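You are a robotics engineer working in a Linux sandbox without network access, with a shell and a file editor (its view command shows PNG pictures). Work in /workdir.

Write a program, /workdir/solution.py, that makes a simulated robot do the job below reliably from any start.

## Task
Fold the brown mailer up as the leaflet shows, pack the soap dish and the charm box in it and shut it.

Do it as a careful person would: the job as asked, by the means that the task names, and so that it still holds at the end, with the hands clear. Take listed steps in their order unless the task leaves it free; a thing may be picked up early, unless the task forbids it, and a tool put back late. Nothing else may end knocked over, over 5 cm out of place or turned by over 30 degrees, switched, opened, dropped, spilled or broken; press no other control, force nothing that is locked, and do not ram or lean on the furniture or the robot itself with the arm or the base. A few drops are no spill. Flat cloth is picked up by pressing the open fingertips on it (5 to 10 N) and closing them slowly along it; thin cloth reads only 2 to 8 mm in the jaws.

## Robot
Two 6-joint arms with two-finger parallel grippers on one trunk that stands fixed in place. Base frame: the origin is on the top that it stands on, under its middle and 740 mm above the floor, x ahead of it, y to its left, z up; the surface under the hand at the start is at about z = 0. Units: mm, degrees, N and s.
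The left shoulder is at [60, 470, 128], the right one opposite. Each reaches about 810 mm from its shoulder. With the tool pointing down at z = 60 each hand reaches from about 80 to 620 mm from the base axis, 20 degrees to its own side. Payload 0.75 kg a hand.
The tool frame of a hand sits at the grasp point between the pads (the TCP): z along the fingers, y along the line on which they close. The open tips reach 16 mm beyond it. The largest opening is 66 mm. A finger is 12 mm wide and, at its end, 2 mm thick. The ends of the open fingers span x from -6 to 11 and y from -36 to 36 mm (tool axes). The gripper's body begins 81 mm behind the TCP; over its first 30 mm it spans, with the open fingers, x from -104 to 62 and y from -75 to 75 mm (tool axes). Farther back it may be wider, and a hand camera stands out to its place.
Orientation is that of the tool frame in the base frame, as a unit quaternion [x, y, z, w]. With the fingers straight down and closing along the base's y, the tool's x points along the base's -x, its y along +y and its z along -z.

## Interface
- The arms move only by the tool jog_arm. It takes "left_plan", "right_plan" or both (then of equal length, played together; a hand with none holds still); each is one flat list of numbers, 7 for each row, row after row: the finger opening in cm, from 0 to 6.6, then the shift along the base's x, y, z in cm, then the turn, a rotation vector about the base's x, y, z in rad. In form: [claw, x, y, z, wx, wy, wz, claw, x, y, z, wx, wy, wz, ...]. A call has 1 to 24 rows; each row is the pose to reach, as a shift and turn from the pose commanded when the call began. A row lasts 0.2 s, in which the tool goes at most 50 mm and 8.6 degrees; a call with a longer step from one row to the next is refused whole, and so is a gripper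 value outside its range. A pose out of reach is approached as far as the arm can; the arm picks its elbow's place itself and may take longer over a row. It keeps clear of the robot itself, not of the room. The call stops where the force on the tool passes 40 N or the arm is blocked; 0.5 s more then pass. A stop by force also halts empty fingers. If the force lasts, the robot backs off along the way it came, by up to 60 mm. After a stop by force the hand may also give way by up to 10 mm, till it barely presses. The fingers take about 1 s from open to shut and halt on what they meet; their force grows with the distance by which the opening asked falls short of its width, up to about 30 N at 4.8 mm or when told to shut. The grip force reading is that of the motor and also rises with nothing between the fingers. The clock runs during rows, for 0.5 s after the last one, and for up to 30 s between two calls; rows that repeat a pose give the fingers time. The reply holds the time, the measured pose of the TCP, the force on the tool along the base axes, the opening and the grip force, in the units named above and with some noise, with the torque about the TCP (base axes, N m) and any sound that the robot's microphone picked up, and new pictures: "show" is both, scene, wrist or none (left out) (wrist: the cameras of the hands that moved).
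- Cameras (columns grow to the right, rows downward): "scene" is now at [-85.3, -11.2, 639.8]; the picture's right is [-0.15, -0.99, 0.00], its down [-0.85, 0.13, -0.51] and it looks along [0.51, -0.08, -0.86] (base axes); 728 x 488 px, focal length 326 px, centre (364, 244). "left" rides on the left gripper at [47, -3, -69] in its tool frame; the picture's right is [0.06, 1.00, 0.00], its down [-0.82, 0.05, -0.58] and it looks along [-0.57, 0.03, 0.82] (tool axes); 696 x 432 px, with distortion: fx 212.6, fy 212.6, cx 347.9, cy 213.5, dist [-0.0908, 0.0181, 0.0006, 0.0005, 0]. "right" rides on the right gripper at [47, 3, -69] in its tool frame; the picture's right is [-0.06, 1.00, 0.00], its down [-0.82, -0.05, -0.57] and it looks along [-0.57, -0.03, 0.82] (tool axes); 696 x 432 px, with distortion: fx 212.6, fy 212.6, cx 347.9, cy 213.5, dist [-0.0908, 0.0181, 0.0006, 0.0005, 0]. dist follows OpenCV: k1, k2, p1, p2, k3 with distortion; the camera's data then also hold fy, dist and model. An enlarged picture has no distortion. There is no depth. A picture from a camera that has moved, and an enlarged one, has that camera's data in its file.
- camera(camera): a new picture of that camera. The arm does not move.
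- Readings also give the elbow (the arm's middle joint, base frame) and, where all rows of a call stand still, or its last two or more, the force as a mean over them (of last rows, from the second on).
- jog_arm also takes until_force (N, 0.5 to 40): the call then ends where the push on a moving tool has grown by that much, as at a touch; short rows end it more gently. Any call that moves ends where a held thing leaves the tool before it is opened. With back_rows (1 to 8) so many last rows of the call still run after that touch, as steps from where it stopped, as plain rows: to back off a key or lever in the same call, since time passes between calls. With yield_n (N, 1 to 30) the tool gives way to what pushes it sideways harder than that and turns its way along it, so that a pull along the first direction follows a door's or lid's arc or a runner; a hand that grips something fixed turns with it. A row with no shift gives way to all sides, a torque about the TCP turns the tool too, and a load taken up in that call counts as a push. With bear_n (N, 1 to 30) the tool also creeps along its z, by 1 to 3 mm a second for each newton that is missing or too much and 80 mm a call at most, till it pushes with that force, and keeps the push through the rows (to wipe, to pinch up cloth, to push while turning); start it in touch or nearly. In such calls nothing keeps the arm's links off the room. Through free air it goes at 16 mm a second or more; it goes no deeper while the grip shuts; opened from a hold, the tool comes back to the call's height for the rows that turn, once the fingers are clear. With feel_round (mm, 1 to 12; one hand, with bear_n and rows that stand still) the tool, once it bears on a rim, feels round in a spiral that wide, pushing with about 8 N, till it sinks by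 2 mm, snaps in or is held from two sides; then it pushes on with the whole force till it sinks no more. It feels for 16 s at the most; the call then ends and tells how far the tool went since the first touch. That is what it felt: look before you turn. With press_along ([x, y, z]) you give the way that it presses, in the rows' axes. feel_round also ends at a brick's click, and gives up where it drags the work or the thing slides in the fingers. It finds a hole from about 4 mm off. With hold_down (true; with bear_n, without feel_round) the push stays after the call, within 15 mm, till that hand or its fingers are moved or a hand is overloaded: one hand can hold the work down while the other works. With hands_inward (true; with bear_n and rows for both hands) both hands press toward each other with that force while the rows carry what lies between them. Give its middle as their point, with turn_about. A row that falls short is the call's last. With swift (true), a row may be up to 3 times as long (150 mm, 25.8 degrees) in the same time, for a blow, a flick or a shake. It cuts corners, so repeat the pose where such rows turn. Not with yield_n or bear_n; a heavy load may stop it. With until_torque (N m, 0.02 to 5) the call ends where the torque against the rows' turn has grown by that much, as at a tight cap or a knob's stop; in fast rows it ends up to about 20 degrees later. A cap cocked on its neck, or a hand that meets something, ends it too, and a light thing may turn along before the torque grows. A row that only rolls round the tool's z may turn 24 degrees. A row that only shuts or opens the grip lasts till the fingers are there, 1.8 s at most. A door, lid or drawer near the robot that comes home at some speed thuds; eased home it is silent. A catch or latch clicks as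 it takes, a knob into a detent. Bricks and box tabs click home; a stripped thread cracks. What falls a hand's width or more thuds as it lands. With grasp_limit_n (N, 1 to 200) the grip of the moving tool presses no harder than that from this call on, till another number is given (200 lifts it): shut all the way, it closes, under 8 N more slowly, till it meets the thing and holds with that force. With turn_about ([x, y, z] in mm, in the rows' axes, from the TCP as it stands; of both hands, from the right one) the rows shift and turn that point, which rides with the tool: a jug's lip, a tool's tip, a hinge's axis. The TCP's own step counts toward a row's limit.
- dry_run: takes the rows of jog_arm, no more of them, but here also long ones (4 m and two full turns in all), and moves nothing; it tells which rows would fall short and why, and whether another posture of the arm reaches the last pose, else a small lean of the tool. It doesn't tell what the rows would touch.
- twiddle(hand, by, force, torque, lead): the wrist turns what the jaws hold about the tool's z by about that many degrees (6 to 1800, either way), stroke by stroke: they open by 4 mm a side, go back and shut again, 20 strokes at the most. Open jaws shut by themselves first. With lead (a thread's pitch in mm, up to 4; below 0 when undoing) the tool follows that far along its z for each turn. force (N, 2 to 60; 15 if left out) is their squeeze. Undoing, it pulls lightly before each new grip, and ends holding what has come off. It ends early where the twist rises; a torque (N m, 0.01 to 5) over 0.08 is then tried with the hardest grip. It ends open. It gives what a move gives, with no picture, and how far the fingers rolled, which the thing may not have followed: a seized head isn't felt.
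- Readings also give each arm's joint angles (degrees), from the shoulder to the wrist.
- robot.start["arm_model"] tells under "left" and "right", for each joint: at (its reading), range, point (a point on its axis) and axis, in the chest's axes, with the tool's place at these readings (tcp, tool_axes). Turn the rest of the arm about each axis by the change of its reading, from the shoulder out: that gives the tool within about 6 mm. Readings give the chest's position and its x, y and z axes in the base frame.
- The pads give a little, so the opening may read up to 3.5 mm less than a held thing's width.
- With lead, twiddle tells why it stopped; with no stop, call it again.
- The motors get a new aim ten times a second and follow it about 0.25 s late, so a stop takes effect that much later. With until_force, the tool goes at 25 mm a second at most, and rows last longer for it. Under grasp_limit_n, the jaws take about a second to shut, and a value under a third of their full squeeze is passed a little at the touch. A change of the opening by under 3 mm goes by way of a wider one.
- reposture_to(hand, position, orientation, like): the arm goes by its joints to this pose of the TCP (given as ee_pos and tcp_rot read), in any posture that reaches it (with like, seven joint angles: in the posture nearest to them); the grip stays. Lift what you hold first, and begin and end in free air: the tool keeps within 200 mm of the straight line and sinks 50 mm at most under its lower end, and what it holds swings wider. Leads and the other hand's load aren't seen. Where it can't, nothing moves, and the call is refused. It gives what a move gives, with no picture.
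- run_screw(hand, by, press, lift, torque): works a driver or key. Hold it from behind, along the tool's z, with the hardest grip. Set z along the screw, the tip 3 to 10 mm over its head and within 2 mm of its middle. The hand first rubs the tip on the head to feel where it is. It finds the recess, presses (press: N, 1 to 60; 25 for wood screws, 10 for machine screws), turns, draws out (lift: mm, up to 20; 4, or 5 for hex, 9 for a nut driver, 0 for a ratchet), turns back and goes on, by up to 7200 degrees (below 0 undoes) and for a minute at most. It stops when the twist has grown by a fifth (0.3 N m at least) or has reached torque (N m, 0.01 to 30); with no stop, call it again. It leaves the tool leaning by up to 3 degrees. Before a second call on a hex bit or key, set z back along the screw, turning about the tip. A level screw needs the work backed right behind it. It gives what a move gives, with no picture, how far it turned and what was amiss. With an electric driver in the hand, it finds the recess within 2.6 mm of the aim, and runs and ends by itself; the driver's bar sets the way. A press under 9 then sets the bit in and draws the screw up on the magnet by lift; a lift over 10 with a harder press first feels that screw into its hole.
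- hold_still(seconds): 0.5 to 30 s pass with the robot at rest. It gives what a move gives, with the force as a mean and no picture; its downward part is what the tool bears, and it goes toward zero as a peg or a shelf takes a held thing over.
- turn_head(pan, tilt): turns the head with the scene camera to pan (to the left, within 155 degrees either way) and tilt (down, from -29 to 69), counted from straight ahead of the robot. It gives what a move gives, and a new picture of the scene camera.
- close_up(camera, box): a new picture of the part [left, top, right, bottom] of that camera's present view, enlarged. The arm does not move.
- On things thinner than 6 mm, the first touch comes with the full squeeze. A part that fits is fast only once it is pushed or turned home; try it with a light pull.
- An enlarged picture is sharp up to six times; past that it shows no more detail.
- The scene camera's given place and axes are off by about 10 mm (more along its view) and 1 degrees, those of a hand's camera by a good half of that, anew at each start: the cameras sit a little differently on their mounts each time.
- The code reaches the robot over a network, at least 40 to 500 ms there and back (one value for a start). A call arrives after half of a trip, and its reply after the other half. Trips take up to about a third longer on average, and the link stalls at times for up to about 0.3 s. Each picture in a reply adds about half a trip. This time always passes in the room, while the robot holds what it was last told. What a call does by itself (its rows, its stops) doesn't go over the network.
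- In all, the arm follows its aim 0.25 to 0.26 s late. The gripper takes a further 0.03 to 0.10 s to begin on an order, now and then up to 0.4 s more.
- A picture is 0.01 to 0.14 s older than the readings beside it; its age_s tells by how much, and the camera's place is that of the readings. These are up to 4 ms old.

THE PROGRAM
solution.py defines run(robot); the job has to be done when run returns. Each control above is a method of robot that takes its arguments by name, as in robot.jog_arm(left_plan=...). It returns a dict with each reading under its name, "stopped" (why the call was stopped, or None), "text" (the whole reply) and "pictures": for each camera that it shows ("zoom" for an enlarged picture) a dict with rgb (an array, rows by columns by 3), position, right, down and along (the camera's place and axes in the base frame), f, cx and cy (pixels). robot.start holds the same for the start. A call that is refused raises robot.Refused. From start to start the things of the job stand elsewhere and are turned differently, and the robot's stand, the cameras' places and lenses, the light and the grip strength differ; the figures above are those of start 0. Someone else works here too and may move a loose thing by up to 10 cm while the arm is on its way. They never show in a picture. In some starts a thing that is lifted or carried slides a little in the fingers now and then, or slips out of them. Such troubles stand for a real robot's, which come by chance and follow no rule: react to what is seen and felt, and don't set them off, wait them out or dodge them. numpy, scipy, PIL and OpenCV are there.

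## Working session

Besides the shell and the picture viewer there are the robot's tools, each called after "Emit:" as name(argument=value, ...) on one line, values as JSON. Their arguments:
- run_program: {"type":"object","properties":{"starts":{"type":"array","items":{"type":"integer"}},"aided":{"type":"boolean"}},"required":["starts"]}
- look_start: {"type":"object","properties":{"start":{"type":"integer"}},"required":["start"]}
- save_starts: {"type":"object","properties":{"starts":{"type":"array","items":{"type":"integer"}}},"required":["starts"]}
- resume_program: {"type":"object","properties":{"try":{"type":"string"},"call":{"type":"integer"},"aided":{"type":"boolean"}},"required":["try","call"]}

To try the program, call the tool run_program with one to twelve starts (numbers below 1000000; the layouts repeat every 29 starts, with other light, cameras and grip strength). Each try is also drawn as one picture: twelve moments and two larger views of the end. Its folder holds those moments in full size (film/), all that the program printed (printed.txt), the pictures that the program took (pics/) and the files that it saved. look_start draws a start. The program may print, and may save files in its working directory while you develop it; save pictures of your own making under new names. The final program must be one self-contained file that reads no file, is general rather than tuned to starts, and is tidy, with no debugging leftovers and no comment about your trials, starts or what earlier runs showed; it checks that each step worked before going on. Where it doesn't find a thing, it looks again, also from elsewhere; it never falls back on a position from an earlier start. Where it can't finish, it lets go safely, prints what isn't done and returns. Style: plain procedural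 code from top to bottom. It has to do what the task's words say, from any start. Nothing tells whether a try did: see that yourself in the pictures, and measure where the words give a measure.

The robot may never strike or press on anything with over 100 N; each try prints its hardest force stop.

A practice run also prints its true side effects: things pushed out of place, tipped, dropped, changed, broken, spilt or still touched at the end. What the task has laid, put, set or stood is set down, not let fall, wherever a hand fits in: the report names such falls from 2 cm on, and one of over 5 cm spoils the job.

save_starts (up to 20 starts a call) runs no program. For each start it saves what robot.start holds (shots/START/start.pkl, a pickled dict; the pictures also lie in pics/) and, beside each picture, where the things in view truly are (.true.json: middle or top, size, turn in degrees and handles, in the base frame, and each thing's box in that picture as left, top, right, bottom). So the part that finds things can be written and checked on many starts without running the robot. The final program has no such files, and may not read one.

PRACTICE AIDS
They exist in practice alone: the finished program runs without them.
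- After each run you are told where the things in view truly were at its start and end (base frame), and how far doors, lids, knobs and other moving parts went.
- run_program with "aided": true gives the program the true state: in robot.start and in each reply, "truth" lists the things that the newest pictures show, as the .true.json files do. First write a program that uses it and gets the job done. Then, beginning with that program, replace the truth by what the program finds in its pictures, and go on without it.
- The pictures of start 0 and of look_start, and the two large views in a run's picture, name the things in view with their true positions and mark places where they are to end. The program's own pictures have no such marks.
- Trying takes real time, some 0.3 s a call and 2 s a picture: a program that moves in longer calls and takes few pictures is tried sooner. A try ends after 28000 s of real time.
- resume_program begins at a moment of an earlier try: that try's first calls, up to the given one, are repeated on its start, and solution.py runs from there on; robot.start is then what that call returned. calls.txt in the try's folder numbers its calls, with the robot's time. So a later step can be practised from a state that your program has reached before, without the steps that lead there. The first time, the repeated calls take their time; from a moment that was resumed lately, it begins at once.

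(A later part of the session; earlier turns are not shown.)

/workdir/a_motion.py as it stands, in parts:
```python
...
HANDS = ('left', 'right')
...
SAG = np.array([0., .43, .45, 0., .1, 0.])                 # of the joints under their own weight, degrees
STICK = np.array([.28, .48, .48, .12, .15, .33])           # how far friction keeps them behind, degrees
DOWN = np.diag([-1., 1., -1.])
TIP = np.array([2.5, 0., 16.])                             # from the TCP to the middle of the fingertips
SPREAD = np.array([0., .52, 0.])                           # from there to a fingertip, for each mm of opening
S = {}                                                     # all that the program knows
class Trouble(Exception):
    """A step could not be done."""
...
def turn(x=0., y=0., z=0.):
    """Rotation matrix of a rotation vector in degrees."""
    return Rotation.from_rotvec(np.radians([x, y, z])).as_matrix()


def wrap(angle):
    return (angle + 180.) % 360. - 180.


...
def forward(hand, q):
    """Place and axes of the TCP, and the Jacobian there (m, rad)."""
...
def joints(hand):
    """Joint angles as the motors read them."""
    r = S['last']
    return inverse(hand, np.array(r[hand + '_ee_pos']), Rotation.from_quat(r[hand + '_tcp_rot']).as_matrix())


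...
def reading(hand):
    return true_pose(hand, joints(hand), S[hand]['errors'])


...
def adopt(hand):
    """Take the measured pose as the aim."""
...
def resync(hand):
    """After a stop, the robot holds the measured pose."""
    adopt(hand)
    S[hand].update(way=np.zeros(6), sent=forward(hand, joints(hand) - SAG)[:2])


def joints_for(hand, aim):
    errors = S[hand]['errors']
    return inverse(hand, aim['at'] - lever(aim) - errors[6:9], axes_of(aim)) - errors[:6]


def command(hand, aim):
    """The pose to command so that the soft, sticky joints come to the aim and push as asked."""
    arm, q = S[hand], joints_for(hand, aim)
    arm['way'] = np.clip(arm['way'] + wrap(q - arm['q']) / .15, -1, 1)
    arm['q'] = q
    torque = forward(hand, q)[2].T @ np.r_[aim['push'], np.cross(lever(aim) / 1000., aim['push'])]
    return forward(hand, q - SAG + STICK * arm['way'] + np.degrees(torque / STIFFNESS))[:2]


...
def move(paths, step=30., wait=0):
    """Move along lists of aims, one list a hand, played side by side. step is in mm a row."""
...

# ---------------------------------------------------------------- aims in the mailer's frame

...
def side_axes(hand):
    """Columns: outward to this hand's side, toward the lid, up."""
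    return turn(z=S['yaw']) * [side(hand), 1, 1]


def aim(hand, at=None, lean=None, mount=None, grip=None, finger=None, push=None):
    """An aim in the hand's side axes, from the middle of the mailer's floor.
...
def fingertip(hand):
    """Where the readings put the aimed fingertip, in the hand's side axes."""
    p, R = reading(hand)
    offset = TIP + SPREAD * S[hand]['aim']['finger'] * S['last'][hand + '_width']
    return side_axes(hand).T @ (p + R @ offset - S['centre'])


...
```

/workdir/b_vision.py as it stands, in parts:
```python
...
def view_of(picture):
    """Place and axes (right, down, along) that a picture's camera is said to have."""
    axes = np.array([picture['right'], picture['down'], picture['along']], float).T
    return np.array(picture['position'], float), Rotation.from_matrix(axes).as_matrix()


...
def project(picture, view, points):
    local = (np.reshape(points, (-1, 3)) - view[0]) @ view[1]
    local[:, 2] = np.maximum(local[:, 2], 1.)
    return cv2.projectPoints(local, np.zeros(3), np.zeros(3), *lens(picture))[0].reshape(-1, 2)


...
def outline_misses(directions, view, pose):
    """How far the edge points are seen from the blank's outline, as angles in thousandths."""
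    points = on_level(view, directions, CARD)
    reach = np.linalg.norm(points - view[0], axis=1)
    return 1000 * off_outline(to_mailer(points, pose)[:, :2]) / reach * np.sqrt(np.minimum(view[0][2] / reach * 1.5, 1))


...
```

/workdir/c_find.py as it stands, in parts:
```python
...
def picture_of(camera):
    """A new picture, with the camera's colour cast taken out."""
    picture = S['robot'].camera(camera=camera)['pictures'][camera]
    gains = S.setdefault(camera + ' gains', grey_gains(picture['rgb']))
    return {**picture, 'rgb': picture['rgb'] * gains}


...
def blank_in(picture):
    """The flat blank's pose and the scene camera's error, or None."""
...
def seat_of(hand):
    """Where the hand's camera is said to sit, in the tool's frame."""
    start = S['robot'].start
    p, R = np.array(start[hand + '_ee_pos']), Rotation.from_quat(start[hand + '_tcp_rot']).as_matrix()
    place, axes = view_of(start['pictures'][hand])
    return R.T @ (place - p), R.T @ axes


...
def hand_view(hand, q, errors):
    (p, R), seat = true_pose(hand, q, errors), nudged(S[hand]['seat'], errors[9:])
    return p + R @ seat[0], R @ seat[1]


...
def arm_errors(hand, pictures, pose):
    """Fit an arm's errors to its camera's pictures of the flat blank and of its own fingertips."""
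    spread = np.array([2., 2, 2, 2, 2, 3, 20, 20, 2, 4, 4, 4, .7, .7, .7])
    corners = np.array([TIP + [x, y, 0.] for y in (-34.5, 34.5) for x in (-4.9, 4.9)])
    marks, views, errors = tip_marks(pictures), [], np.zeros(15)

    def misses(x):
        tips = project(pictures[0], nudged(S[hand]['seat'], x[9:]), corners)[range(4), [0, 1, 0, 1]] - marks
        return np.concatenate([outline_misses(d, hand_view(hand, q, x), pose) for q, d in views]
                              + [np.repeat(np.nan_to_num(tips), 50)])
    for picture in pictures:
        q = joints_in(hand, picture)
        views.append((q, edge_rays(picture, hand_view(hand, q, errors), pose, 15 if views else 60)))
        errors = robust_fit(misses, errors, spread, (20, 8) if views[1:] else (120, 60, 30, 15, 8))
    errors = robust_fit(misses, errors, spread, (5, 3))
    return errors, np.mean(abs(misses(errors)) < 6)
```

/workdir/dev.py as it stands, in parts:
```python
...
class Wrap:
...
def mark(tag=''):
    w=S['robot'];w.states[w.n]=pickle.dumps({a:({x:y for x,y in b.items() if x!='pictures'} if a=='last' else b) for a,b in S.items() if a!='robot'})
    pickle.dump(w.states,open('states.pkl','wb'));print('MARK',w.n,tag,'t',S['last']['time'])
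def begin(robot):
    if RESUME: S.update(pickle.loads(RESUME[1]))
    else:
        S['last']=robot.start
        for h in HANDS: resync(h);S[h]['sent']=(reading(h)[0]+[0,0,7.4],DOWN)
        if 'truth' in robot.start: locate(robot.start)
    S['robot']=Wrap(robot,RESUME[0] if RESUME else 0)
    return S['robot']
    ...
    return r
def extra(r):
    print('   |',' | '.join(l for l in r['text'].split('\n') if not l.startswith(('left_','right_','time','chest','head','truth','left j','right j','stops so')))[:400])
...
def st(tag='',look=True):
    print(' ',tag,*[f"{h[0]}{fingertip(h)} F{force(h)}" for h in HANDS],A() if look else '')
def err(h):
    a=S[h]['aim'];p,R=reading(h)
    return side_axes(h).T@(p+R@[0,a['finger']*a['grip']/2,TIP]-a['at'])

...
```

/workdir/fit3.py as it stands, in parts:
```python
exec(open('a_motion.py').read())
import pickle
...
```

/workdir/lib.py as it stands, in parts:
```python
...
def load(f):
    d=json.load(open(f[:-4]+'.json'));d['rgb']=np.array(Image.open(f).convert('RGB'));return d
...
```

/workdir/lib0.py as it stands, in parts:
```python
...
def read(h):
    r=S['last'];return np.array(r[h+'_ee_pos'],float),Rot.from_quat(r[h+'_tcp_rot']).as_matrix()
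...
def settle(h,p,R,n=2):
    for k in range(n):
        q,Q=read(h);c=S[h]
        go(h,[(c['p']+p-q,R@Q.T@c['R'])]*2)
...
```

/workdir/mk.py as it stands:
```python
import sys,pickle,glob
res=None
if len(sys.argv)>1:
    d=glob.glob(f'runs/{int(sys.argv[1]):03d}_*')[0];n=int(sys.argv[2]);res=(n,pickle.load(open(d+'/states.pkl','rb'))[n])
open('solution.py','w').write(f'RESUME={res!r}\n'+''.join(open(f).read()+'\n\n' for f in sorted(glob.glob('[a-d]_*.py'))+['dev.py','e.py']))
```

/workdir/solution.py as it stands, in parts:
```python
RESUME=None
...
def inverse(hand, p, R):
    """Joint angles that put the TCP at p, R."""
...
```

```bash
cd /workdir; python3 - <<'EOF'
s=open('a_motion.py').read()
s=s.replace("[0., .52, 0.])  ","[0., .515, 0.]) ")
s=s.replace("S[hand].update(way=np.zeros(6), sent=forward(hand, joints(hand) - SAG)[:2])","S[hand].update(way=np.zeros(6), sent=forward(hand, joints(hand) - S[hand]['sag'])[:2])")
s=s.replace("return forward(hand, q - SAG + STICK","return forward(hand, q - arm['sag'] + STICK")
s=s.replace('''# ---------------------------------------------------------------- aims in''','''def settle(*hands, within=1.2):
    """Bring hands that are in free air closer to their aims, by learning how their joints sag here."""
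    for _ in range(2):
        off = [hand for hand in hands if np.linalg.norm(miss(hand)) > within]
        for hand in off:
            arm = S[hand]
            error = np.clip(wrap(joints(hand) - arm['q']), -1.5, 1.5)
            arm['sag'] = arm['sag'] + error
            arm['way'] = np.where(abs(error) > .08, -np.sign(error), arm['way'])
        if off:
            move({hand: [{}] for hand in off}, wait=1)


def miss(hand):
    """From the aim to where the aimed fingertip is."""
    (p, R), now = reading(hand), S[hand]['aim']
    return p + R @ (TIP + SPREAD * now['finger'] * now['grip']) - now['at']


# ---------------------------------------------------------------- aims in''')
open('a_motion.py','w').write(s)
s=open('c_find.py').read()
s=s.replace('''        return np.concatenate([outline_misses(d, hand_view(hand, q, x), pose) for q, d in views]
                              + [np.repeat(np.nan_to_num(tips), 50)])''','''        tips = np.nan_to_num([(tips[0] + tips[2]) / 2, tips[1], tips[3]])
        return np.concatenate([np.repeat(tips, 50)]
                              + [outline_misses(d, hand_view(hand, q, x), pose) for q, d in views])''')
s=s.replace("(-34.5, 34.5)","(-34., 34.)")
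s+='''

def set_frame(pose):
    S['centre'], S['yaw'] = np.array([pose[0], pose[1], 0.]), pose[2]


def pose_now():
    return np.array([*S['centre'][:2], S['yaw']])


def find_blank():
    """Find the flat blank with the scene camera, turning the head if need be."""
    for pan, tilt in ((0, 66), (-20, 66), (20, 66), (0, 52)):
        S['robot'].turn_head(pan=pan, tilt=tilt)
        picture = picture_of('scene')
        found = blank_in(picture)
        if found:
            return picture, found[0]
    raise Trouble('the flat mailer was not found')


def survey():
    """Find the blank, and learn from pictures of it how far the arms and cameras are off."""
    set_frame((210., 0., 90.))
    move({hand: [aim(hand, (220, 0, 200), (0, 0), 0, 66, 0)] for hand in HANDS}, step=40)
    for _ in range(3):
        scene, pose = find_blank()
        set_frame((210., np.clip(pose[1], -70, 70), 90.))
        pictures = {hand: [] for hand in HANDS}
        for at, lean, mount in (((200, 0, 190), (0, 0), 0), ((150, 60, 90), (25, 0), -70), ((130, 80, 65), (20, 25), 0),
                                ((150, 0, 110), (10, 0), 0), ((130, -70, 80), (10, -10), 70),
                                ((115, 0, 60), (40, 0), 0)):
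            move({hand: [aim(hand, at, lean, mount)] for hand in HANDS}, step=40, wait=2)
            for hand in HANDS:
                pictures[hand].append(picture_of(hand))
        fits = {hand: arm_errors(hand, pictures[hand], pose) for hand in HANDS}
        print(pose, fits)
        if min(share for _, share in fits.values()) > .75:
            break
        move({hand: [aim(hand, (220, 0, 200), (0, 0), 0)] for hand in HANDS}, step=40)
    else:
        raise Trouble('the hand cameras could not be matched to the mailer')
    shift = np.r_[np.mean([errors[6:8] for errors, _ in fits.values()], 0), 0.]
    for hand in HANDS:
        S[hand]['errors'] = fits[hand][0] - np.r_[np.zeros(6), shift, np.zeros(6)]
        adopt(hand)
    view, error = view_of(scene), blank_in(scene)[1]
    S['scene error'] = error - np.r_[shift @ view[1], 0., 0., 0.]
    set_frame(pose - shift)


def prepare(robot):
    S.update(robot=robot, last=robot.start)
    for hand in HANDS:
        S[hand] = dict(errors=np.zeros(15), seat=seat_of(hand), sag=SAG)
        resync(hand)
        S[hand]['sent'] = reading(hand)[0] + [0., 0., 7.4], DOWN
'''
open('c_find.py','w').write(s)
s=open('dev.py').read()
a=s.index("def begin");b=s.index("def extra")
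s=s[:a]+'''def begin(robot):
    w=Wrap(robot,RESUME[0] if RESUME else 0)
    if RESUME: S.update(pickle.loads(RESUME[1]));S['robot']=w
    else: prepare(w)
    return w
'''+s[b:]
a=s.index("def err(h)")
s=s[:a]+'''def err(h): return side_axes(h).T@miss(h)
def show_q(h,**k): print('   q',h,joints_for(h,{**S[h]['aim'],**aim(h,**k)}))
def zoom(P=(0,0,30),w=200):
    c=S['robot'].camera(camera='scene')['pictures']['scene'];u,v=project(c,view_of(c),S['centre']+turn(z=S['yaw'])@P)[0]
    return S['robot'].close_up(camera='scene',box=[int(u-w/2),int(v-w*.4),int(u+w/2),int(v+w*.4)])
'''
open('dev.py','w').write(s)
EOF
cat > e.py <<'EOF'
def run(robot):
    robot=begin(robot)
    survey();print(pose_now());mark('surveyed')
    for P,lean,g,f in(((120,0),(30,0),0,0),((130,-140),(20,-20),66,-1),((150,122),(22,25),66,1)):
        move({h:[aim(h,(*P,30),lean,0,g,f),aim(h,(*P,10))] for h in HANDS});print([err(h) for h in HANDS]);settle(*HANDS);print([err(h) for h in HANDS])
        for z in(6,3,0,-3):
            move({h:[aim(h,(*P,z))] for h in HANDS},step=3);st(z,False)
        move({h:[aim(h,(*P,30))] for h in HANDS})
EOF
python3 mk.py
```

```text
(no output)
```

Emit:
run_program(starts=[16], aided=true)

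```text
start 16: the program ran to its end; ended at 64 s after 45 calls; force stops 0; side effects: none; picture: runs/028_start16/film.png
truly, at the start (base frame, mm): brown mailer middle [215.0, -18.0, 2.0], turned 88.0 degrees; soap dish middle [146.0, 312.0, 9.0], turned -58.0 degrees; brown mailer inside top [211.0, -18.0, 3.0], turned 88.0 degrees; charm box middle [223.0, -353.0, 9.0], turned 34.0 degrees; brown mailer right front ear middle [303.0, 89.0, 2.0], turned to -0.0 degrees (shut 90.0, open 0.0); brown mailer right outer wall middle [219.0, 100.0, 2.0], turned to -0.0 degrees (shut 90.0, open 0.0); brown mailer right wall top middle [219.0, 132.0, 2.0], turned to 0.0 degrees (shut 90.0, open 0.0); brown mailer right inner wall middle [220.0, 165.0, 2.0], turned to 0.0 degrees (shut 90.0, open 0.0); brown mailer front wall middle [301.0, -21.0, 2.0], turned to 0.0 degrees (shut 90.0, open 0.0); brown mailer left front ear middle [296.0, -131.0, 2.0], turned to -0.0 degrees (shut 90.0, open 0.0); brown mailer right back ear middle [134.0, 94.0, 2.0], turned to 0.0 degrees (shut 90.0, open 0.0); brown mailer left wall top middle [211.0, -169.0, 2.0], turned to 0.0 degrees (shut 90.0, open 0.0); brown mailer left outer wall middle [212.0, -136.0, 2.0], turned to -0.0 degrees (shut 90.0, open 0.0); brown mailer left inner wall middle [210.0, -201.0, 2.0], turned to 0.0 degrees (shut 90.0, open 0.0); brown mailer back wall middle [129.0, -16.0, 2.0], turned to -0.0 degrees (shut 90.0, open 0.0); brown mailer left back ear middle [127.0, -126.0, 2.0], turned to 0.0 degrees (shut 90.0, open 0.0)
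truly, at the end (base frame, mm): brown mailer middle [215.0, -17.0, 2.0], turned 89.0 degrees; soap dish middle [146.0, 312.0, 9.0], turned -58.0 degrees; brown mailer inside top [211.0, -17.0, 3.0], turned 89.0 degrees; charm box middle [223.0, -353.0, 9.0], turned 34.0 degrees; brown mailer right back ear middle [133.0, 95.0, 2.0], turned to 0.0 degrees (shut 90.0, open 0.0); brown mailer left back ear middle [128.0, -125.0, 2.0], turned to 0.0 degrees (shut 90.0, open 0.0); brown mailer right lid wing middle [46.0, 86.0, 2.0], turned to 0.0 degrees (shut 90.0, open 0.0); brown mailer left lid wing middle [41.0, -112.0, 2.0], turned to 0.0 degrees (shut 90.0, open 0.0); brown mailer right wall top middle [219.0, 134.0, 2.0], turned to 0.5 degrees (shut 90.0, open 0.0); brown mailer left wall top middle [211.0, -168.0, 2.0], turned to 0.5 degrees (shut 90.0, open 0.0); brown mailer left inner wall middle [210.0, -200.0, 2.0], turned to -0.0 degrees (shut 90.0, open 0.0); brown mailer right inner wall middle [220.0, 166.0, 2.0], turned to -0.0 degrees (shut 90.0, open 0.0); brown mailer right outer wall middle [218.0, 101.0, 2.0], turned to -0.0 degrees (shut 90.0, open 0.0); brown mailer left outer wall middle [212.0, -135.0, 2.0], turned to -0.0 degrees (shut 90.0, open 0.0); brown mailer back wall middle [129.0, -15.0, 2.0], turned to 0.0 degrees (shut 90.0, open 0.0); brown mailer lid middle [45.0, -13.0, 2.0], turned to 0.0 degrees (shut 90.0, open 0.0)
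truly, parts that move: brown mailer right front ear turns from 90 (shut) to 0 (open) degrees: -0 at the start, -0 to -0 on the way, 0 at the end; brown mailer right outer wall turns from 90 (shut) to 0 (open) degrees: -0 at the start, -0.1 to -0 on the way, -0 at the end; brown mailer right wall top turns from 90 (shut) to 0 (open) degrees: 0 at the start, 0 to 0.5 on the way, 0.5 at the end; brown mailer right inner wall turns from 90 (shut) to 0 (open) degrees: 0 at the start, 0 to 0 on the way, -0 at the end; brown mailer front wall turns from 90 (shut) to 0 (open) degrees: 0 at the start, 0 to 0 on the way, 0 at the end; brown mailer left front ear turns from 90 (shut) to 0 (open) degrees: -0 at the start, -0 to -0 on the way, 0 at the end; brown mailer right back ear turns from 90 (shut) to 0 (open) degrees: 0 at the start, 0 to 0 on the way, 0 at the end; brown mailer left wall top turns from 90 (shut) to 0 (open) degrees: 0 at the start, 0 to 0.5 on the way, 0.5 at the end
[210.9  -8.9  88.3] {'left': (array([ 0.1, -0.1,  0.4,  0.6,  1.6, -2.8,  1.8,  7.5, -1.5,  3.2,  3.3, -1.3, -0.1,  0.3, -0.3]), np.float64(0.9630659253375695)), 'right': (array([-0.4, -0.3,  0.1,  0.8, -0.6,  2.3, -7.6,  8.7, -1.6, -0.6, -0.5,  4.2, -0. , -0.3,  0.2]), np.float64(0.975909090909091))}
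[213.8 -17.   88.3]
MARK 21 surveyed t 31.2
[array([ 1.6, -0.5,  1.4]), array([ 1.5,  0.4, -2.1])]
[array([-0.1,  0.5, -0.6]), array([-0.5, -1.8,  1.1])]
  6 l[119.9   1.    6.2] F[ 0.  -0.1  2.1] r[120.6  -1.6   5.1] F[0.  0.9 2.3] 
  3 l[118.9   0.8   5.4] F[3.8 0.4 7.5] r[119.5  -1.9   5.4] F[3.7 1.  7.7] 
  0 l[117.5   0.6   5. ] F[ 9.6  2.3 14.7] r[119.1  -2.2   5.2] F[ 9.2  2.5 14.9] 
  -3 l[117.2   0.5   4.9] F[ 9.5  4.  18.1] r[118.7  -2.3   4.9] F[12.8  4.5 20.9] 
[array([-2.7,  4.5, -3.4]), array([ 2.9, -1.9, -1.2])]
[array([ 1.3,  0.9, -2. ]), array([-0.2,  0.4, -0.4])]
  6 l[ 130.9 -140.5    6.6] F[-0.3  0.1  0. ] r[ 129.7 -140.4    6.4] F[ 0.2 -0.1  1.9] 
  3 l[ 131.  -140.2    4. ] F[-0.7  0.4  1.9] r[ 129.9 -141.3    3.4] F[-1.   0.5  0.3] 
  0 l[ 130.5 -141.     1.7] F[0.2 0.  1.8] r[ 129.9 -141.5    2.3] F[1.5 0.4 6.9] 
  -3 l[ 130.4 -141.     1.6] F[2.5 1.7 5.7] r[ 129.8 -141.6    2.3] F[3.4 2.8 9.5] 
[array([-0.4, -0.5,  3.4]), array([-1.2,  3.3,  1.5])]
[array([-0.9,  0.9,  1.1]), array([ 0.3, -0.5, -1.3])]
  6 l[147.9 122.4   7.6] F[-0.6  1.1  1.4] r[149.6 121.3   6.3] F[-2.   0.2  1.2] 
  3 l[148.8 122.4   3.4] F[-0.2  0.5  0.4] r[149.7 121.1   3.3] F[ 1.2 -0.   1. ] 
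  0 l[148.9 122.4   2.4] F[6.  3.7 9.6] r[149.5 121.3   1.5] F[ 7.1  2.8 12.5] 
  -3 l[148.9 122.3   2.3] F[13.1  4.3 21.3] r[149.5 121.2   1.5] F[11.4  4.6 20.3]
```

```bash
cd /workdir; cat > d_fold.py <<'EOF'
# ---------------------------------------------------------------- folding

def other(hand):
    return HANDS[1 - HANDS.index(hand)]


def polar(angle):
    return np.array([np.cos(np.radians(angle)), np.sin(np.radians(angle))])


def go(hand, *aims, step=30., wait=0):
    """Move one hand through aims, each given as the keywords of aim."""
    return move({hand: [aim(hand, **one) for one in aims]}, step, wait)


def hold(hand, u, y, lean, push=14., over=70.):
    """Press the shut fingers on the card, to keep the mailer in its place."""
    go(hand, dict(at=(u, y, over), lean=lean, mount=0, grip=0, finger=0), dict(at=(u, y, 14)), step=40)
    go(hand, dict(at=(u, y, 5)), dict(push=(0, 0, -push)), step=5)


def unhold(hand, to=70.):
    u, y, _ = fingertip(hand)
    go(hand, dict(push=(0, 0, 0)), dict(at=(u, y, to)))


def pry(hand, hinge, out, radius, lean, angle, press=6., lift=2.):
    """Raise a flat flap: press a fingertip against its edge, toward the crease, and carry the edge along its arc."""
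    out, up = np.array([*out, 0.]), np.array([0., 0., 1.])
    edge = np.array([*hinge, 0.]) + radius * out
    go(hand, dict(at=edge + 7 * out + 40 * up, lean=lean), dict(at=edge + 7 * out + 8 * up), step=40)
    settle(hand)
    go(hand, dict(at=edge + 7 * out + 1.5 * up, push=-2 * up), dict(at=edge + out + 1.5 * up),
       dict(push=-press * out - up), step=4)
    st('edge')
    arc = []
    for a in np.linspace(0, angle, 5)[1:]:
        c, s = polar(a)
        along, across = c * out + s * up, c * up - s * out
        arc.append(dict(at=edge + (radius + 1) * along - radius * out + up, lean=lean - .4 * a * out[:2],
                        push=lift * across - press * along))
    for one in arc:
        go(hand, one, step=6)
        st('arc')
    go(hand, dict(at=arc[-1]['at'] + 25 * along, push=(0, 0, 0)))
EOF
cat > e.py <<'EOF'
def run(robot):
    robot=begin(robot)
    h,o='left','right'
    go(h,dict(at=(170,150,90),lean=(20,-20),mount=-90,grip=0,finger=0))
    hold(o,35,135,(35,-25));st('hold')
    pry(h,(76.4,178),(1,0),50.6,np.array((20.,-20)),56);st('pried');zoom((0,100,0),260)
    unhold(o);hold(o,20,10,(35,-15));mark('wing')
EOF
python3 mk.py 28 21
```

```text
(no output)
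```

Emit:
resume_program(try="028_start16", call=21, aided=true)

```text
start 16: the program ran to its end; ended at 64 s after 24 calls; force stops 0; side effects: mailer is still touched; picture: runs/029_start16/film.png
truly, at the start (base frame, mm): brown mailer middle [215.0, -18.0, 2.0], turned 88.0 degrees; soap dish middle [146.0, 312.0, 9.0], turned -58.0 degrees; brown mailer inside top [211.0, -18.0, 3.0], turned 88.0 degrees; charm box middle [223.0, -353.0, 9.0], turned 34.0 degrees; brown mailer right front ear middle [303.0, 89.0, 2.0], turned to -0.0 degrees (shut 90.0, open 0.0); brown mailer right outer wall middle [219.0, 100.0, 2.0], turned to -0.0 degrees (shut 90.0, open 0.0); brown mailer right wall top middle [219.0, 132.0, 2.0], turned to 0.0 degrees (shut 90.0, open 0.0); brown mailer right inner wall middle [220.0, 165.0, 2.0], turned to 0.0 degrees (shut 90.0, open 0.0); brown mailer front wall middle [301.0, -21.0, 2.0], turned to 0.0 degrees (shut 90.0, open 0.0); brown mailer left front ear middle [296.0, -131.0, 2.0], turned to -0.0 degrees (shut 90.0, open 0.0); brown mailer right back ear middle [134.0, 94.0, 2.0], turned to 0.0 degrees (shut 90.0, open 0.0); brown mailer left wall top middle [211.0, -169.0, 2.0], turned to 0.0 degrees (shut 90.0, open 0.0); brown mailer left outer wall middle [212.0, -136.0, 2.0], turned to -0.0 degrees (shut 90.0, open 0.0); brown mailer left inner wall middle [210.0, -201.0, 2.0], turned to 0.0 degrees (shut 90.0, open 0.0); brown mailer back wall middle [129.0, -16.0, 2.0], turned to -0.0 degrees (shut 90.0, open 0.0); brown mailer left back ear middle [127.0, -126.0, 2.0], turned to 0.0 degrees (shut 90.0, open 0.0)
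truly, at the end (base frame, mm): brown mailer middle [214.0, -16.0, 2.0], turned 89.0 degrees; soap dish middle [146.0, 312.0, 9.0], turned -58.0 degrees; brown mailer inside top [210.0, -16.0, 3.0], turned 89.0 degrees; charm box middle [223.0, -353.0, 9.0], turned 34.0 degrees; brown mailer right lid wing middle [45.0, 86.0, 8.0], turned to 16.2 degrees (shut 90.0, open 0.0); brown mailer back wall middle [128.0, -14.0, 2.0], turned to 0.0 degrees (shut 90.0, open 0.0); brown mailer left outer wall middle [211.0, -134.0, 2.0], turned to 0.0 degrees (shut 90.0, open 0.0); brown mailer front wall middle [300.0, -18.0, 2.0], turned to 0.0 degrees (shut 90.0, open 0.0); brown mailer left back ear middle [127.0, -124.0, 2.0], turned to 0.2 degrees (shut 90.0, open 0.0); brown mailer right back ear middle [132.0, 96.0, 2.0], turned to 0.2 degrees (shut 90.0, open 0.0); brown mailer left front ear middle [296.0, -128.0, 2.0], turned to 0.0 degrees (shut 90.0, open 0.0); brown mailer left wall top middle [211.0, -167.0, 2.0], turned to -0.0 degrees (shut 90.0, open 0.0); brown mailer lid middle [44.0, -12.0, 2.0], turned to -0.0 degrees (shut 90.0, open 0.0); brown mailer right outer wall middle [217.0, 102.0, 2.0], turned to 0.0 degrees (shut 90.0, open 0.0); brown mailer left inner wall middle [210.0, -199.0, 2.0], turned to -0.0 degrees (shut 90.0, open 0.0); brown mailer tuck flap middle [-37.0, -10.0, 2.0], turned to 0.1 degrees (shut 90.0, open 0.0)
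truly, parts that move: brown mailer right front ear turns from 90 (shut) to 0 (open) degrees: -0 at the start, -0 to -0 on the way, -0 at the end; brown mailer right outer wall turns from 90 (shut) to 0 (open) degrees: -0 at the start, -0 to -0 on the way, 0 at the end; brown mailer right wall top turns from 90 (shut) to 0 (open) degrees: 0 at the start, 0 to 0 on the way, 0 at the end; brown mailer right inner wall turns from 90 (shut) to 0 (open) degrees: 0 at the start, 0 to 0 on the way, -0 at the end; brown mailer front wall turns from 90 (shut) to 0 (open) degrees: 0 at the start, 0 to 0 on the way, 0 at the end; brown mailer left front ear turns from 90 (shut) to 0 (open) degrees: -0 at the start, -0 to -0 on the way, 0 at the end; brown mailer right back ear turns from 90 (shut) to 0 (open) degrees: 0 at the start, 0 to 0.2 on the way, 0.2 at the end; brown mailer left wall top turns from 90 (shut) to 0 (open) degrees: 0 at the start, 0 to 0 on the way, -0 at the end
  hold l[169.9 149.   93.3] F[-0.4 -1.6 -1.6] r[ 34.3 134.8   5.1] F[ 2.4  0.3 23.6]  [(215, -17, 2, 88.0, 0)]
  edge l[129.5 177.9   1.4] F[16.5 -0.8 13.3] r[ 34.3 134.7   5.1] F[ 4.  -0.3 25.8]  [(215, -17, 2, 88.0, 0)]
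  arc l[128.7 178.4  10.1] F[13.4 -0.5  0.5] r[ 34.4 134.8   5.1] F[ 6.5  1.3 26.2] rlwg=10 [(215, -17, 2, 88.0, 0)]
  arc l[125.3 178.5  21.2] F[17.  -0.9  3.7] r[ 34.5 134.9   5. ] F[ 6.3  0.6 26.6] rlwg=23 [(215, -16, 2, 88.0, 0)]
  arc l[118.2 178.7  33.2] F[16.5 -0.5  8.6] r[ 34.5 134.9   5.1] F[ 4.8 -0.1 25.9] rlwg=39 [(215, -16, 2, 88.0, 0)]
  arc l[ 98.7 177.9  41.6] F[ 3.5  0.2 -0.7] r[ 34.6 134.9   5.1] F[ 4.2  0.6 25. ] rlwg=16 [(215, -16, 2, 89.0, 0)]
  pried l[119.3 182.3  62.7] F[-1.8 -0.3 -0.4] r[ 34.5 134.9   5.1] F[ 3.9 -0.3 24.8] rlwg=16 [(215, -16, 2, 89.0, 0)]
MARK 45 wing t 64.1
```

```bash
cd /workdir; cat > e.py <<'EOF'
def back(u,b,rho,off=3):
    c,s=polar(b);return (u,56.5+rho*c+off*s,1.5+rho*s-off*c)
def run(robot):
    robot=begin(robot)
    h,o='left','right'
    go(h,dict(at=(150,160,60),lean=(48,0),mount=0),dict(at=(142,160,7)));settle(h);st()
    for u,b,rho,ly in((118,5,103,0),(105,12,100,0),(90,24,96,0),(72,36,90,5),(60,52,82,10),(58,70,70,15),(58,85,58,15),(58,100,50,10)):
        go(h,dict(at=back(u,b,rho),lean=(48,ly)),step=15);st(b)
        if b in(36,70,100):zoom((0,60,40),300)
    mark('up')
EOF
python3 mk.py 29 45
```

```text
(no output)
```

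Emit:
resume_program(try="029_start16", call=45, aided=true)

```text
start 16: the program ran to its end; ended at 86 s after 24 calls; force stops 0; side effects: mailer is still touched; picture: runs/030_start16/film.png
truly, at the start (base frame, mm): brown mailer middle [215.0, -18.0, 2.0], turned 88.0 degrees; soap dish middle [146.0, 312.0, 9.0], turned -58.0 degrees; brown mailer inside top [211.0, -18.0, 3.0], turned 88.0 degrees; charm box middle [223.0, -353.0, 9.0], turned 34.0 degrees; brown mailer right front ear middle [303.0, 89.0, 2.0], turned to -0.0 degrees (shut 90.0, open 0.0); brown mailer right outer wall middle [219.0, 100.0, 2.0], turned to -0.0 degrees (shut 90.0, open 0.0); brown mailer right wall top middle [219.0, 132.0, 2.0], turned to 0.0 degrees (shut 90.0, open 0.0); brown mailer right inner wall middle [220.0, 165.0, 2.0], turned to 0.0 degrees (shut 90.0, open 0.0); brown mailer front wall middle [301.0, -21.0, 2.0], turned to 0.0 degrees (shut 90.0, open 0.0); brown mailer left front ear middle [296.0, -131.0, 2.0], turned to -0.0 degrees (shut 90.0, open 0.0); brown mailer right back ear middle [134.0, 94.0, 2.0], turned to 0.0 degrees (shut 90.0, open 0.0); brown mailer left wall top middle [211.0, -169.0, 2.0], turned to 0.0 degrees (shut 90.0, open 0.0); brown mailer left outer wall middle [212.0, -136.0, 2.0], turned to -0.0 degrees (shut 90.0, open 0.0); brown mailer left inner wall middle [210.0, -201.0, 2.0], turned to 0.0 degrees (shut 90.0, open 0.0); brown mailer back wall middle [129.0, -16.0, 2.0], turned to -0.0 degrees (shut 90.0, open 0.0); brown mailer left back ear middle [127.0, -126.0, 2.0], turned to 0.0 degrees (shut 90.0, open 0.0)
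truly, at the end (base frame, mm): brown mailer middle [214.0, -17.0, 2.0], turned 90.0 degrees; soap dish middle [146.0, 312.0, 9.0], turned -58.0 degrees; brown mailer inside top [210.0, -17.0, 3.0], turned 90.0 degrees; charm box middle [223.0, -353.0, 9.0], turned 34.0 degrees; brown mailer right back ear middle [129.0, 93.0, 2.0], turned to 0.2 degrees (shut 90.0, open 0.0); brown mailer right outer wall middle [214.0, 101.0, 2.0], turned to 0.1 degrees (shut 90.0, open 0.0); brown mailer back wall middle [128.0, -17.0, 2.0], turned to 0.0 degrees (shut 90.0, open 0.0); brown mailer left outer wall middle [215.0, -135.0, 2.0], turned to 0.4 degrees (shut 90.0, open 0.0); brown mailer front wall middle [300.0, -16.0, 2.0], turned to 0.2 degrees (shut 90.0, open 0.0); brown mailer right wall top middle [214.0, 134.0, 2.0], turned to -0.0 degrees (shut 90.0, open 0.0); brown mailer left back ear middle [130.0, -127.0, 2.0], turned to 0.2 degrees (shut 90.0, open 0.0); brown mailer left front ear middle [299.0, -126.0, 2.0], turned to 0.2 degrees (shut 90.0, open 0.0); brown mailer left wall top middle [215.0, -168.0, 2.0], turned to -0.0 degrees (shut 90.0, open 0.0); brown mailer right inner wall middle [214.0, 166.0, 2.0], turned to -0.0 degrees (shut 90.0, open 0.0); brown mailer right lid wing middle [43.0, 78.0, 13.0], turned to 33.1 degrees (shut 90.0, open 0.0); brown mailer right front ear middle [299.0, 93.0, 2.0], turned to 0.0 degrees (shut 90.0, open 0.0)
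truly, parts that move: brown mailer right front ear turns from 90 (shut) to 0 (open) degrees: -0 at the start, -0 to -0 on the way, 0 at the end; brown mailer right outer wall turns from 90 (shut) to 0 (open) degrees: -0 at the start, -0 to 0.1 on the way, 0.1 at the end; brown mailer right wall top turns from 90 (shut) to 0 (open) degrees: 0 at the start, 0 to 0 on the way, -0 at the end; brown mailer right inner wall turns from 90 (shut) to 0 (open) degrees: 0 at the start, 0 to 0 on the way, -0 at the end; brown mailer front wall turns from 90 (shut) to 0 (open) degrees: 0 at the start, 0 to 0.2 on the way, 0.2 at the end; brown mailer left front ear turns from 90 (shut) to 0 (open) degrees: -0 at the start, -0 to 0.2 on the way, 0.2 at the end; brown mailer right back ear turns from 90 (shut) to 0 (open) degrees: 0 at the start, 0 to 0.2 on the way, 0.2 at the end; brown mailer left wall top turns from 90 (shut) to 0 (open) degrees: 0 at the start, 0 to 0 on the way, -0 at the end
   | left hand out of reach, approached as far as the arm can: row 24 (row 24: the arm can't take that pose from this posture; short by 6.0 mm and 3.0 degrees)
   l[155.  158.9  57.1] F[-1.4 -0.6  0.1] r[19.5  9.   5.5] F[-0.3  1.3 20.2] rlwg=16 [(214, -16, 2, 89.0, 0)]
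   | left hand out of reach, approached as far as the arm can: row 1 (row 1: the arm can't take that pose from this posture; short by 11.0 mm and 1.0 degrees)
  5 l[157.1 161.   49.2] F[-0.1 -1.3  0. ] r[19.5  9.   5.5] F[ 0.   0.6 21.2] rlwg=16 [(214, -16, 2, 89.0, 0)]
  12 l[112.1 156.1  12.5] F[15.6  3.1 12.5] r[20.   8.9  5.4] F[ 2.2  1.3 23.4] rlwg=14 [(214, -16, 2, 89.0, 0)]
  24 l[ 97.  148.5  27.7] F[ 1.9  0.6 -2.3] r[20.6  8.2  5.4] F[ 5.5  0.3 23.9] bw=2 rlwg=38 [(214, -17, 2, 90.0, 0)]
  36 l[ 80.  133.4  40.7] F[ 3.9  0.9 -0.9] r[20.6  8.2  5.4] F[ 3.  -0.5 23.1] rlwg=33 [(214, -17, 2, 90.0, 0)]
  52 l[ 64.4 113.9  55.1] F[ 1.3 -0.7 -0.2] r[20.6  8.1  5.4] F[ 4.1  0.4 23.4] rlwg=33 [(214, -17, 2, 90.0, 0)]
  70 l[62.1 87.5 57.3] F[ 1.3  0.  -0.3] r[20.6  8.1  5.4] F[ 1.6  0.5 23. ] rlwg=33 [(214, -17, 2, 90.0, 0)]
  85 l[61.9 67.  50.9] F[2.6 0.2 0.6] r[20.5  8.1  5.4] F[ 2.7  0.8 23.2] rlwg=33 [(214, -17, 2, 90.0, 0)]
  100 l[61.8 51.7 43.6] F[ 1.5  0.  -0.2] r[20.5  8.1  5.4] F[ 2.9  1.7 24.1] rlwg=33 [(214, -17, 2, 90.0, 0)]
MARK 69 up t 85.0
```

```bash
cd /workdir; cat >> dev.py <<'EOF'
_command=command
WARN={}
def command(hand,aim):
    q0=S[hand]['q'];r=_command(hand,aim);q=S[hand]['q'];w=[]
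    if q[4]<11: w.append('singular')
    if not(-102<q[1]<68 and 6<q[2]<174 and abs(q[3])<165 and q[4]<123 and abs(q[5])<168): w.append('limit')
    if abs(q-q0).max()>25: w.append('jump')
    if w:
        key=(hand,tuple(w),tuple(np.round(aim['at']/40)))
        if key not in WARN: WARN[key]=1;print('   WARN',hand,w,q.round(0),'at',side_axes(hand).T@(aim['at']-S['centre']))
    return r
EOF
cat > fake.py <<'EOF'
# offline joint-limit check: python3 fake.py [x y yaw]
import sys,pickle,io,contextlib
src=open('solution.py').read();exec(compile(src,'solution.py','exec'))
class Fake:
    Refused=Exception
    def __init__(s): s.start=pickle.load(open('shots/16/start.pkl','rb'));s.t=0
    def jog_arm(s,**k):
        r=dict(S['last']);r['stopped']=None;r['text']='';r['time']=r['time']+len(k['left_plan'])/35+.8
        for h in HANDS:
            row=np.array(k[h+'_plan'][-7:]);p0,R0=S[h]['sent'];p=p0+row[1:4]*10;R=Rotation.from_rotvec(row[4:]).as_matrix()@R0
            q=inverse(h,p,R)+S[h]['sag']-STICK*S[h]['way'];p,R,_=forward(h,q)
            r[h+'_ee_pos']=p;r[h+'_tcp_rot']=Rotation.from_matrix(R).as_quat();r[h+'_width']=row[0]*10
        return r
def st(*a,**k):pass
def zoom(*a,**k):pass
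def mark(*a,**k):print('mark',a,round(S['last']['time']))
def A(*a):return ''
def settle(*a,**k):pass
def track(*a,**k):pass
run(Fake());print('time',S['last']['time'])
EOF
cat > e.py <<'EOF'
def back(u,b,rho,off=3):
    c,s=polar(b);return (u,56.5+rho*c+off*s,1.5+rho*s-off*c)
def run(robot):
    robot=begin(robot)
    h,o='left','right'
    go(h,dict(at=(150,165,60),lean=(15,18),mount=0),dict(lean=(43,18)),dict(at=(142,165,7)));settle(h);st();show_q(h)
    for u,b,rho,ly in((120,5,107,18),(105,12,104,18),(90,24,98,18),(72,36,90,18),(60,52,82,18),(58,70,70,18),(58,85,58,18),(58,100,50,15)):
        go(h,dict(at=back(u,b,rho),lean=(43,ly)),step=15);st(b)
        if b in(36,70,100):zoom((0,60,40),300);show_q(h)
    mark('up')
EOF
python3 mk.py 29 45; python3 fake.py
```

```text
   q left [-109.4    2.2  150.5  110.5   28.7 -118.8]
   q left [-97.9   1.7 136.   91.6  19.  -87.5]
   q left [-87.9   1.4 132.4  86.   12.  -74.2]
   WARN left ['singular'] [-86.   2. 133.  91.  11. -77.] at [58.  73.9 62.6]
   WARN left ['singular'] [-84.   3. 133.  96.   9. -82.] at [58.  64.5 59. ]
   q left [-79.4   4.1 132.1 109.8   3.7 -93.2]
mark ('up',) 81
time 81.10000000000001
```

```bash
cd /workdir; cat > e.py <<'EOF'
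def back(u,b,rho,off=3):
    c,s=polar(b);return (u,56.5+rho*c+off*s,1.5+rho*s-off*c)
def run(robot):
    robot=begin(robot)
    h,o='left','right'
    go(h,dict(at=(150,165,60),lean=(15,18),mount=0),dict(lean=(43,15)),dict(at=(142,165,7)));settle(h);st();show_q(h)
    for u,b,rho,lean in((120,5,107,(43,15)),(105,12,104,(43,15)),(90,24,98,(43,18)),(72,36,90,(42,22)),(60,52,82,(38,28)),(58,70,70,(32,30)),(58,85,58,(25,28)),(58,100,50,(20,20))):
        go(h,dict(at=back(u,b,rho),lean=lean),step=15);st(b)
        if b in(36,70,100):zoom((0,60,40),300);show_q(h)
    mark('up')
EOF
python3 mk.py 29 45; python3 fake.py
```

```text
   q left [-106.8    1.   151.1  115.6   25.  -122.3]
   q left [-100.6    2.9  135.    88.2   24.4  -84.7]
   q left [-95.9   6.1 124.4  64.2  32.7 -52.3]
   q left [-85.3   9.8 114.5  29.2  34.9 -12. ]
mark ('up',) 81
time 81.10000000000001
```

Emit:
resume_program(try="029_start16", call=45, aided=true)

```text
start 16: the program ran to its end; ended at 89 s after 27 calls; force stops 0; side effects: mailer is still touched; picture: runs/031_start16/film.png
truly, at the start (base frame, mm): brown mailer middle [215.0, -18.0, 2.0], turned 88.0 degrees; soap dish middle [146.0, 312.0, 9.0], turned -58.0 degrees; brown mailer inside top [211.0, -18.0, 3.0], turned 88.0 degrees; charm box middle [223.0, -353.0, 9.0], turned 34.0 degrees; brown mailer right front ear middle [303.0, 89.0, 2.0], turned to -0.0 degrees (shut 90.0, open 0.0); brown mailer right outer wall middle [219.0, 100.0, 2.0], turned to -0.0 degrees (shut 90.0, open 0.0); brown mailer right wall top middle [219.0, 132.0, 2.0], turned to 0.0 degrees (shut 90.0, open 0.0); brown mailer right inner wall middle [220.0, 165.0, 2.0], turned to 0.0 degrees (shut 90.0, open 0.0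); brown mailer front wall middle [301.0, -21.0, 2.0], turned to 0.0 degrees (shut 90.0, open 0.0); brown mailer left front ear middle [296.0, -131.0, 2.0], turned to -0.0 degrees (shut 90.0, open 0.0); brown mailer right back ear middle [134.0, 94.0, 2.0], turned to 0.0 degrees (shut 90.0, open 0.0); brown mailer left wall top middle [211.0, -169.0, 2.0], turned to 0.0 degrees (shut 90.0, open 0.0); brown mailer left outer wall middle [212.0, -136.0, 2.0], turned to -0.0 degrees (shut 90.0, open 0.0); brown mailer left inner wall middle [210.0, -201.0, 2.0], turned to 0.0 degrees (shut 90.0, open 0.0); brown mailer back wall middle [129.0, -16.0, 2.0], turned to -0.0 degrees (shut 90.0, open 0.0); brown mailer left back ear middle [127.0, -126.0, 2.0], turned to 0.0 degrees (shut 90.0, open 0.0)
truly, at the end (base frame, mm): brown mailer middle [216.0, -17.0, 2.0], turned 92.0 degrees; soap dish middle [146.0, 312.0, 9.0], turned -58.0 degrees; charm box middle [223.0, -353.0, 9.0], turned 34.0 degrees; brown mailer right back ear middle [128.0, 90.0, 2.0], turned to 0.2 degrees (shut 90.0, open 0.0); brown mailer back wall middle [130.0, -20.0, 2.0], turned to 0.0 degrees (shut 90.0, open 0.0); brown mailer left outer wall middle [220.0, -135.0, 2.0], turned to 0.1 degrees (shut 90.0, open 0.0); brown mailer right outer wall middle [212.0, 100.0, 2.0], turned to 0.4 degrees (shut 90.0, open 0.0); brown mailer front wall middle [302.0, -15.0, 2.0], turned to 0.3 degrees (shut 90.0, open 0.0); brown mailer left back ear middle [135.0, -130.0, 2.0], turned to 0.2 degrees (shut 90.0, open 0.0); brown mailer left front ear middle [304.0, -125.0, 2.0], turned to 0.1 degrees (shut 90.0, open 0.0); brown mailer left wall top middle [221.0, -168.0, 2.0], turned to -0.0 degrees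 (shut 90.0, open 0.0); brown mailer right lid wing middle [42.0, 72.0, 13.0], turned to 32.4 degrees (shut 90.0, open 0.0); brown mailer right inner wall middle [210.0, 166.0, 2.0], turned to -0.0 degrees (shut 90.0, open 0.0); brown mailer lid middle [46.0, -23.0, 2.0], turned to -0.0 degrees (shut 90.0, open 0.0); brown mailer right front ear middle [297.0, 95.0, 2.0], turned to 0.0 degrees (shut 90.0, open 0.0); brown mailer left inner wall middle [222.0, -201.0, 2.0], turned to -0.0 degrees (shut 90.0, open 0.0)
truly, parts that move: brown mailer right front ear turns from 90 (shut) to 0 (open) degrees: -0 at the start, -0 to -0 on the way, 0 at the end; brown mailer right outer wall turns from 90 (shut) to 0 (open) degrees: -0 at the start, -0 to 0.4 on the way, 0.4 at the end; brown mailer right wall top turns from 90 (shut) to 0 (open) degrees: 0 at the start, 0 to 0 on the way, -0 at the end; brown mailer right inner wall turns from 90 (shut) to 0 (open) degrees: 0 at the start, 0 to 0 on the way, -0 at the end; brown mailer front wall turns from 90 (shut) to 0 (open) degrees: 0 at the start, 0 to 0.3 on the way, 0.3 at the end; brown mailer left front ear turns from 90 (shut) to 0 (open) degrees: -0 at the start, -0 to 0.1 on the way, 0.1 at the end; brown mailer right back ear turns from 90 (shut) to 0 (open) degrees: 0 at the start, 0 to 0.2 on the way, 0.2 at the end; brown mailer left wall top turns from 90 (shut) to 0 (open) degrees: 0 at the start, 0 to 0 on the way, -0 at the end
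   l[142.6 165.2   6.7] F[-1.1 -0.5 -0.7] r[19.5  9.   5.5] F[-0.4  0.6 20.7] rlwg=16 [(214, -16, 2, 89.0, 0)]
   q left [-106.8    1.   151.1  115.6   25.  -122.3]
  5 l[126.5 165.    4.4] F[23.3  1.6 16.8] r[19.8  8.8  5.4] F[ 0.8  0.5 21.3] rlwg=15 [(214, -16, 2, 89.0, 0)]
  12 l[109.2 164.8  15.4] F[7.3 3.  1.3] r[21.6  5.4  5.6] F[ 6.3 -0.5 25.4] rlwg=33 [(216, -18, 2, 92.0, 0)]
  24 l[ 91.8 149.4  35.1] F[ 2.5  1.2 -1.8] r[21.6  5.3  5.6] F[ 4.9 -0.7 23.9] bw=4 l=3 rlwg=60 [(216, -18, 2, 92.0, 0)]
  36 l[ 73.2 130.4  47.6] F[ 2.4 -1.1  0.2] r[21.6  5.3  5.6] F[ 3.7  1.1 23.7] rlwg=32 [(216, -18, 2, 92.0, 0)]
   q left [-100.6    2.9  135.    88.2   24.4  -84.7]
  52 l[ 61.8 108.4  60. ] F[2.2 0.2 1. ] r[21.4  5.3  5.6] F[ 3.9  0.2 23.4] rlwg=32 [(216, -18, 2, 92.0, 0)]
  70 l[62.1 82.6 60.8] F[2.1 0.1 0.5] r[21.4  5.3  5.6] F[ 3.5  0.1 23.8] rlwg=32 [(216, -18, 2, 92.0, 0)]
   q left [-95.9   6.1 124.4  64.2  32.7 -52.3]
  85 l[62.7 61.5 53. ] F[ 2.8  0.3 -0.5] r[21.4  5.3  5.6] F[ 2.7  0.2 23.3] rlwg=32 [(216, -18, 2, 92.0, 0)]
  100 l[64.7 48.2 44.2] F[ 2.1 -0.3 -0.5] r[21.4  5.3  5.6] F[ 3.3  1.6 23.6] rlwg=32 [(216, -18, 2, 92.0, 0)]
   q left [-85.3   9.8 114.5  29.2  34.9 -12. ]
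MARK 72 up t 87.9
```

```bash
cd /workdir; python3 - <<'EOF'
s=open('d_fold.py').read()
a=s.index("def pry(")
s=s[:a]+'''def pry(hand, hinge, out, radius, angle=42., press=4., lift=2.):
    """Bend a flat flap up a little: press a fingertip against its edge and carry the edge along its arc."""
    out, up = np.array([*out, 0.]), np.array([0., 0., 1.])
    root = np.array([*hinge, 2.])
    before = root + (radius + 7) * out
    go(hand, dict(at=before + 8 * up), step=40)
    settle(hand)
    go(hand, dict(at=before, push=-2 * up), dict(at=root + radius * out), dict(push=-press * out - up), step=4)
    st('edge')
    arc = []
    for a in np.linspace(0, angle, 5)[1:]:
        c, s = polar(a)
        along, across = c * out + s * up, c * up - s * out
        arc.append(dict(at=root + radius * along - up, push=lift * across - press * along))
    go(hand, *arc, step=6)
    st('arc')
    go(hand, dict(at=root + (radius + 8) * along, push=(0, 0, 0)), dict(at=before + 30 * up), dict(at=before + 3 * up))
'''
open('d_fold.py','w').write(s)
EOF
cat > e.py <<'EOF'
def run(robot):
    robot=begin(robot)
    h,o='left','right'
    go(h,dict(at=(140,178,70),lean=(5,-22),mount=-90,grip=36,finger=-1))
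    hold(o,35,130,(33,-28),10);st('hold')
    pry(h,(76.4,178),(1,0),50.6);st('pried')
    for w,d in((15,10),(30,13),(50,16),(70,20),(85,23)):
        c,s=polar(w);go(h,dict(at=(78+50.6*c,178,2+50.6*s-d)),step=12);st(w)
    go(h,dict(at=(78,178,28),lean=(0,-22),grip=0),wait=3);st('grip');print(S['last']['left_width'],S['last']['left_finger_force'])
    unhold(o);hold(o,25,-25,(35,-25));mark('gripped')
    for b,p in((15,0),(35,3),(60,10),(85,20),(105,30),(120,38),(130,44),(138,48)):
        c,s=polar(b);R=turn(z=p)[:2,:2];pin=np.array([56.5+59*c,2+59*s])+R@[57,38]
        ly=-22-.4*p;tip=pin+13*np.array([-np.sin(np.radians(ly)),-np.cos(np.radians(ly))])
        f=(1.4*b+1.3*(b-p))/59
        go(h,dict(at=(78,*tip),lean=(0,ly),push=(0,-f*s,f*c)),step=12);print(err(h),S['last']['left_width']);st(b)
        if b in(60,138):zoom((0,60,40),300)
    mark('over')
EOF
python3 mk.py 28 21; python3 fake.py
```

```text
0.0 0.1
mark ('gripped',) 62
[-0.4 -0.7  0.6] 0.0
[-0.8 -3.7  1.1] 0.0
[-0.6 -9.6  0.9] 0.0
[  0.7 -15.3  -0.4] 0.0
[  2.2 -18.1  -2.1] 0.0
[  3.1 -18.5  -3.7] 0.0
[  3.5 -17.7  -4.7] 0.0
[  3.6 -16.5  -5.6] 0.0
mark ('over',) 72
time 72.39999999999995
```

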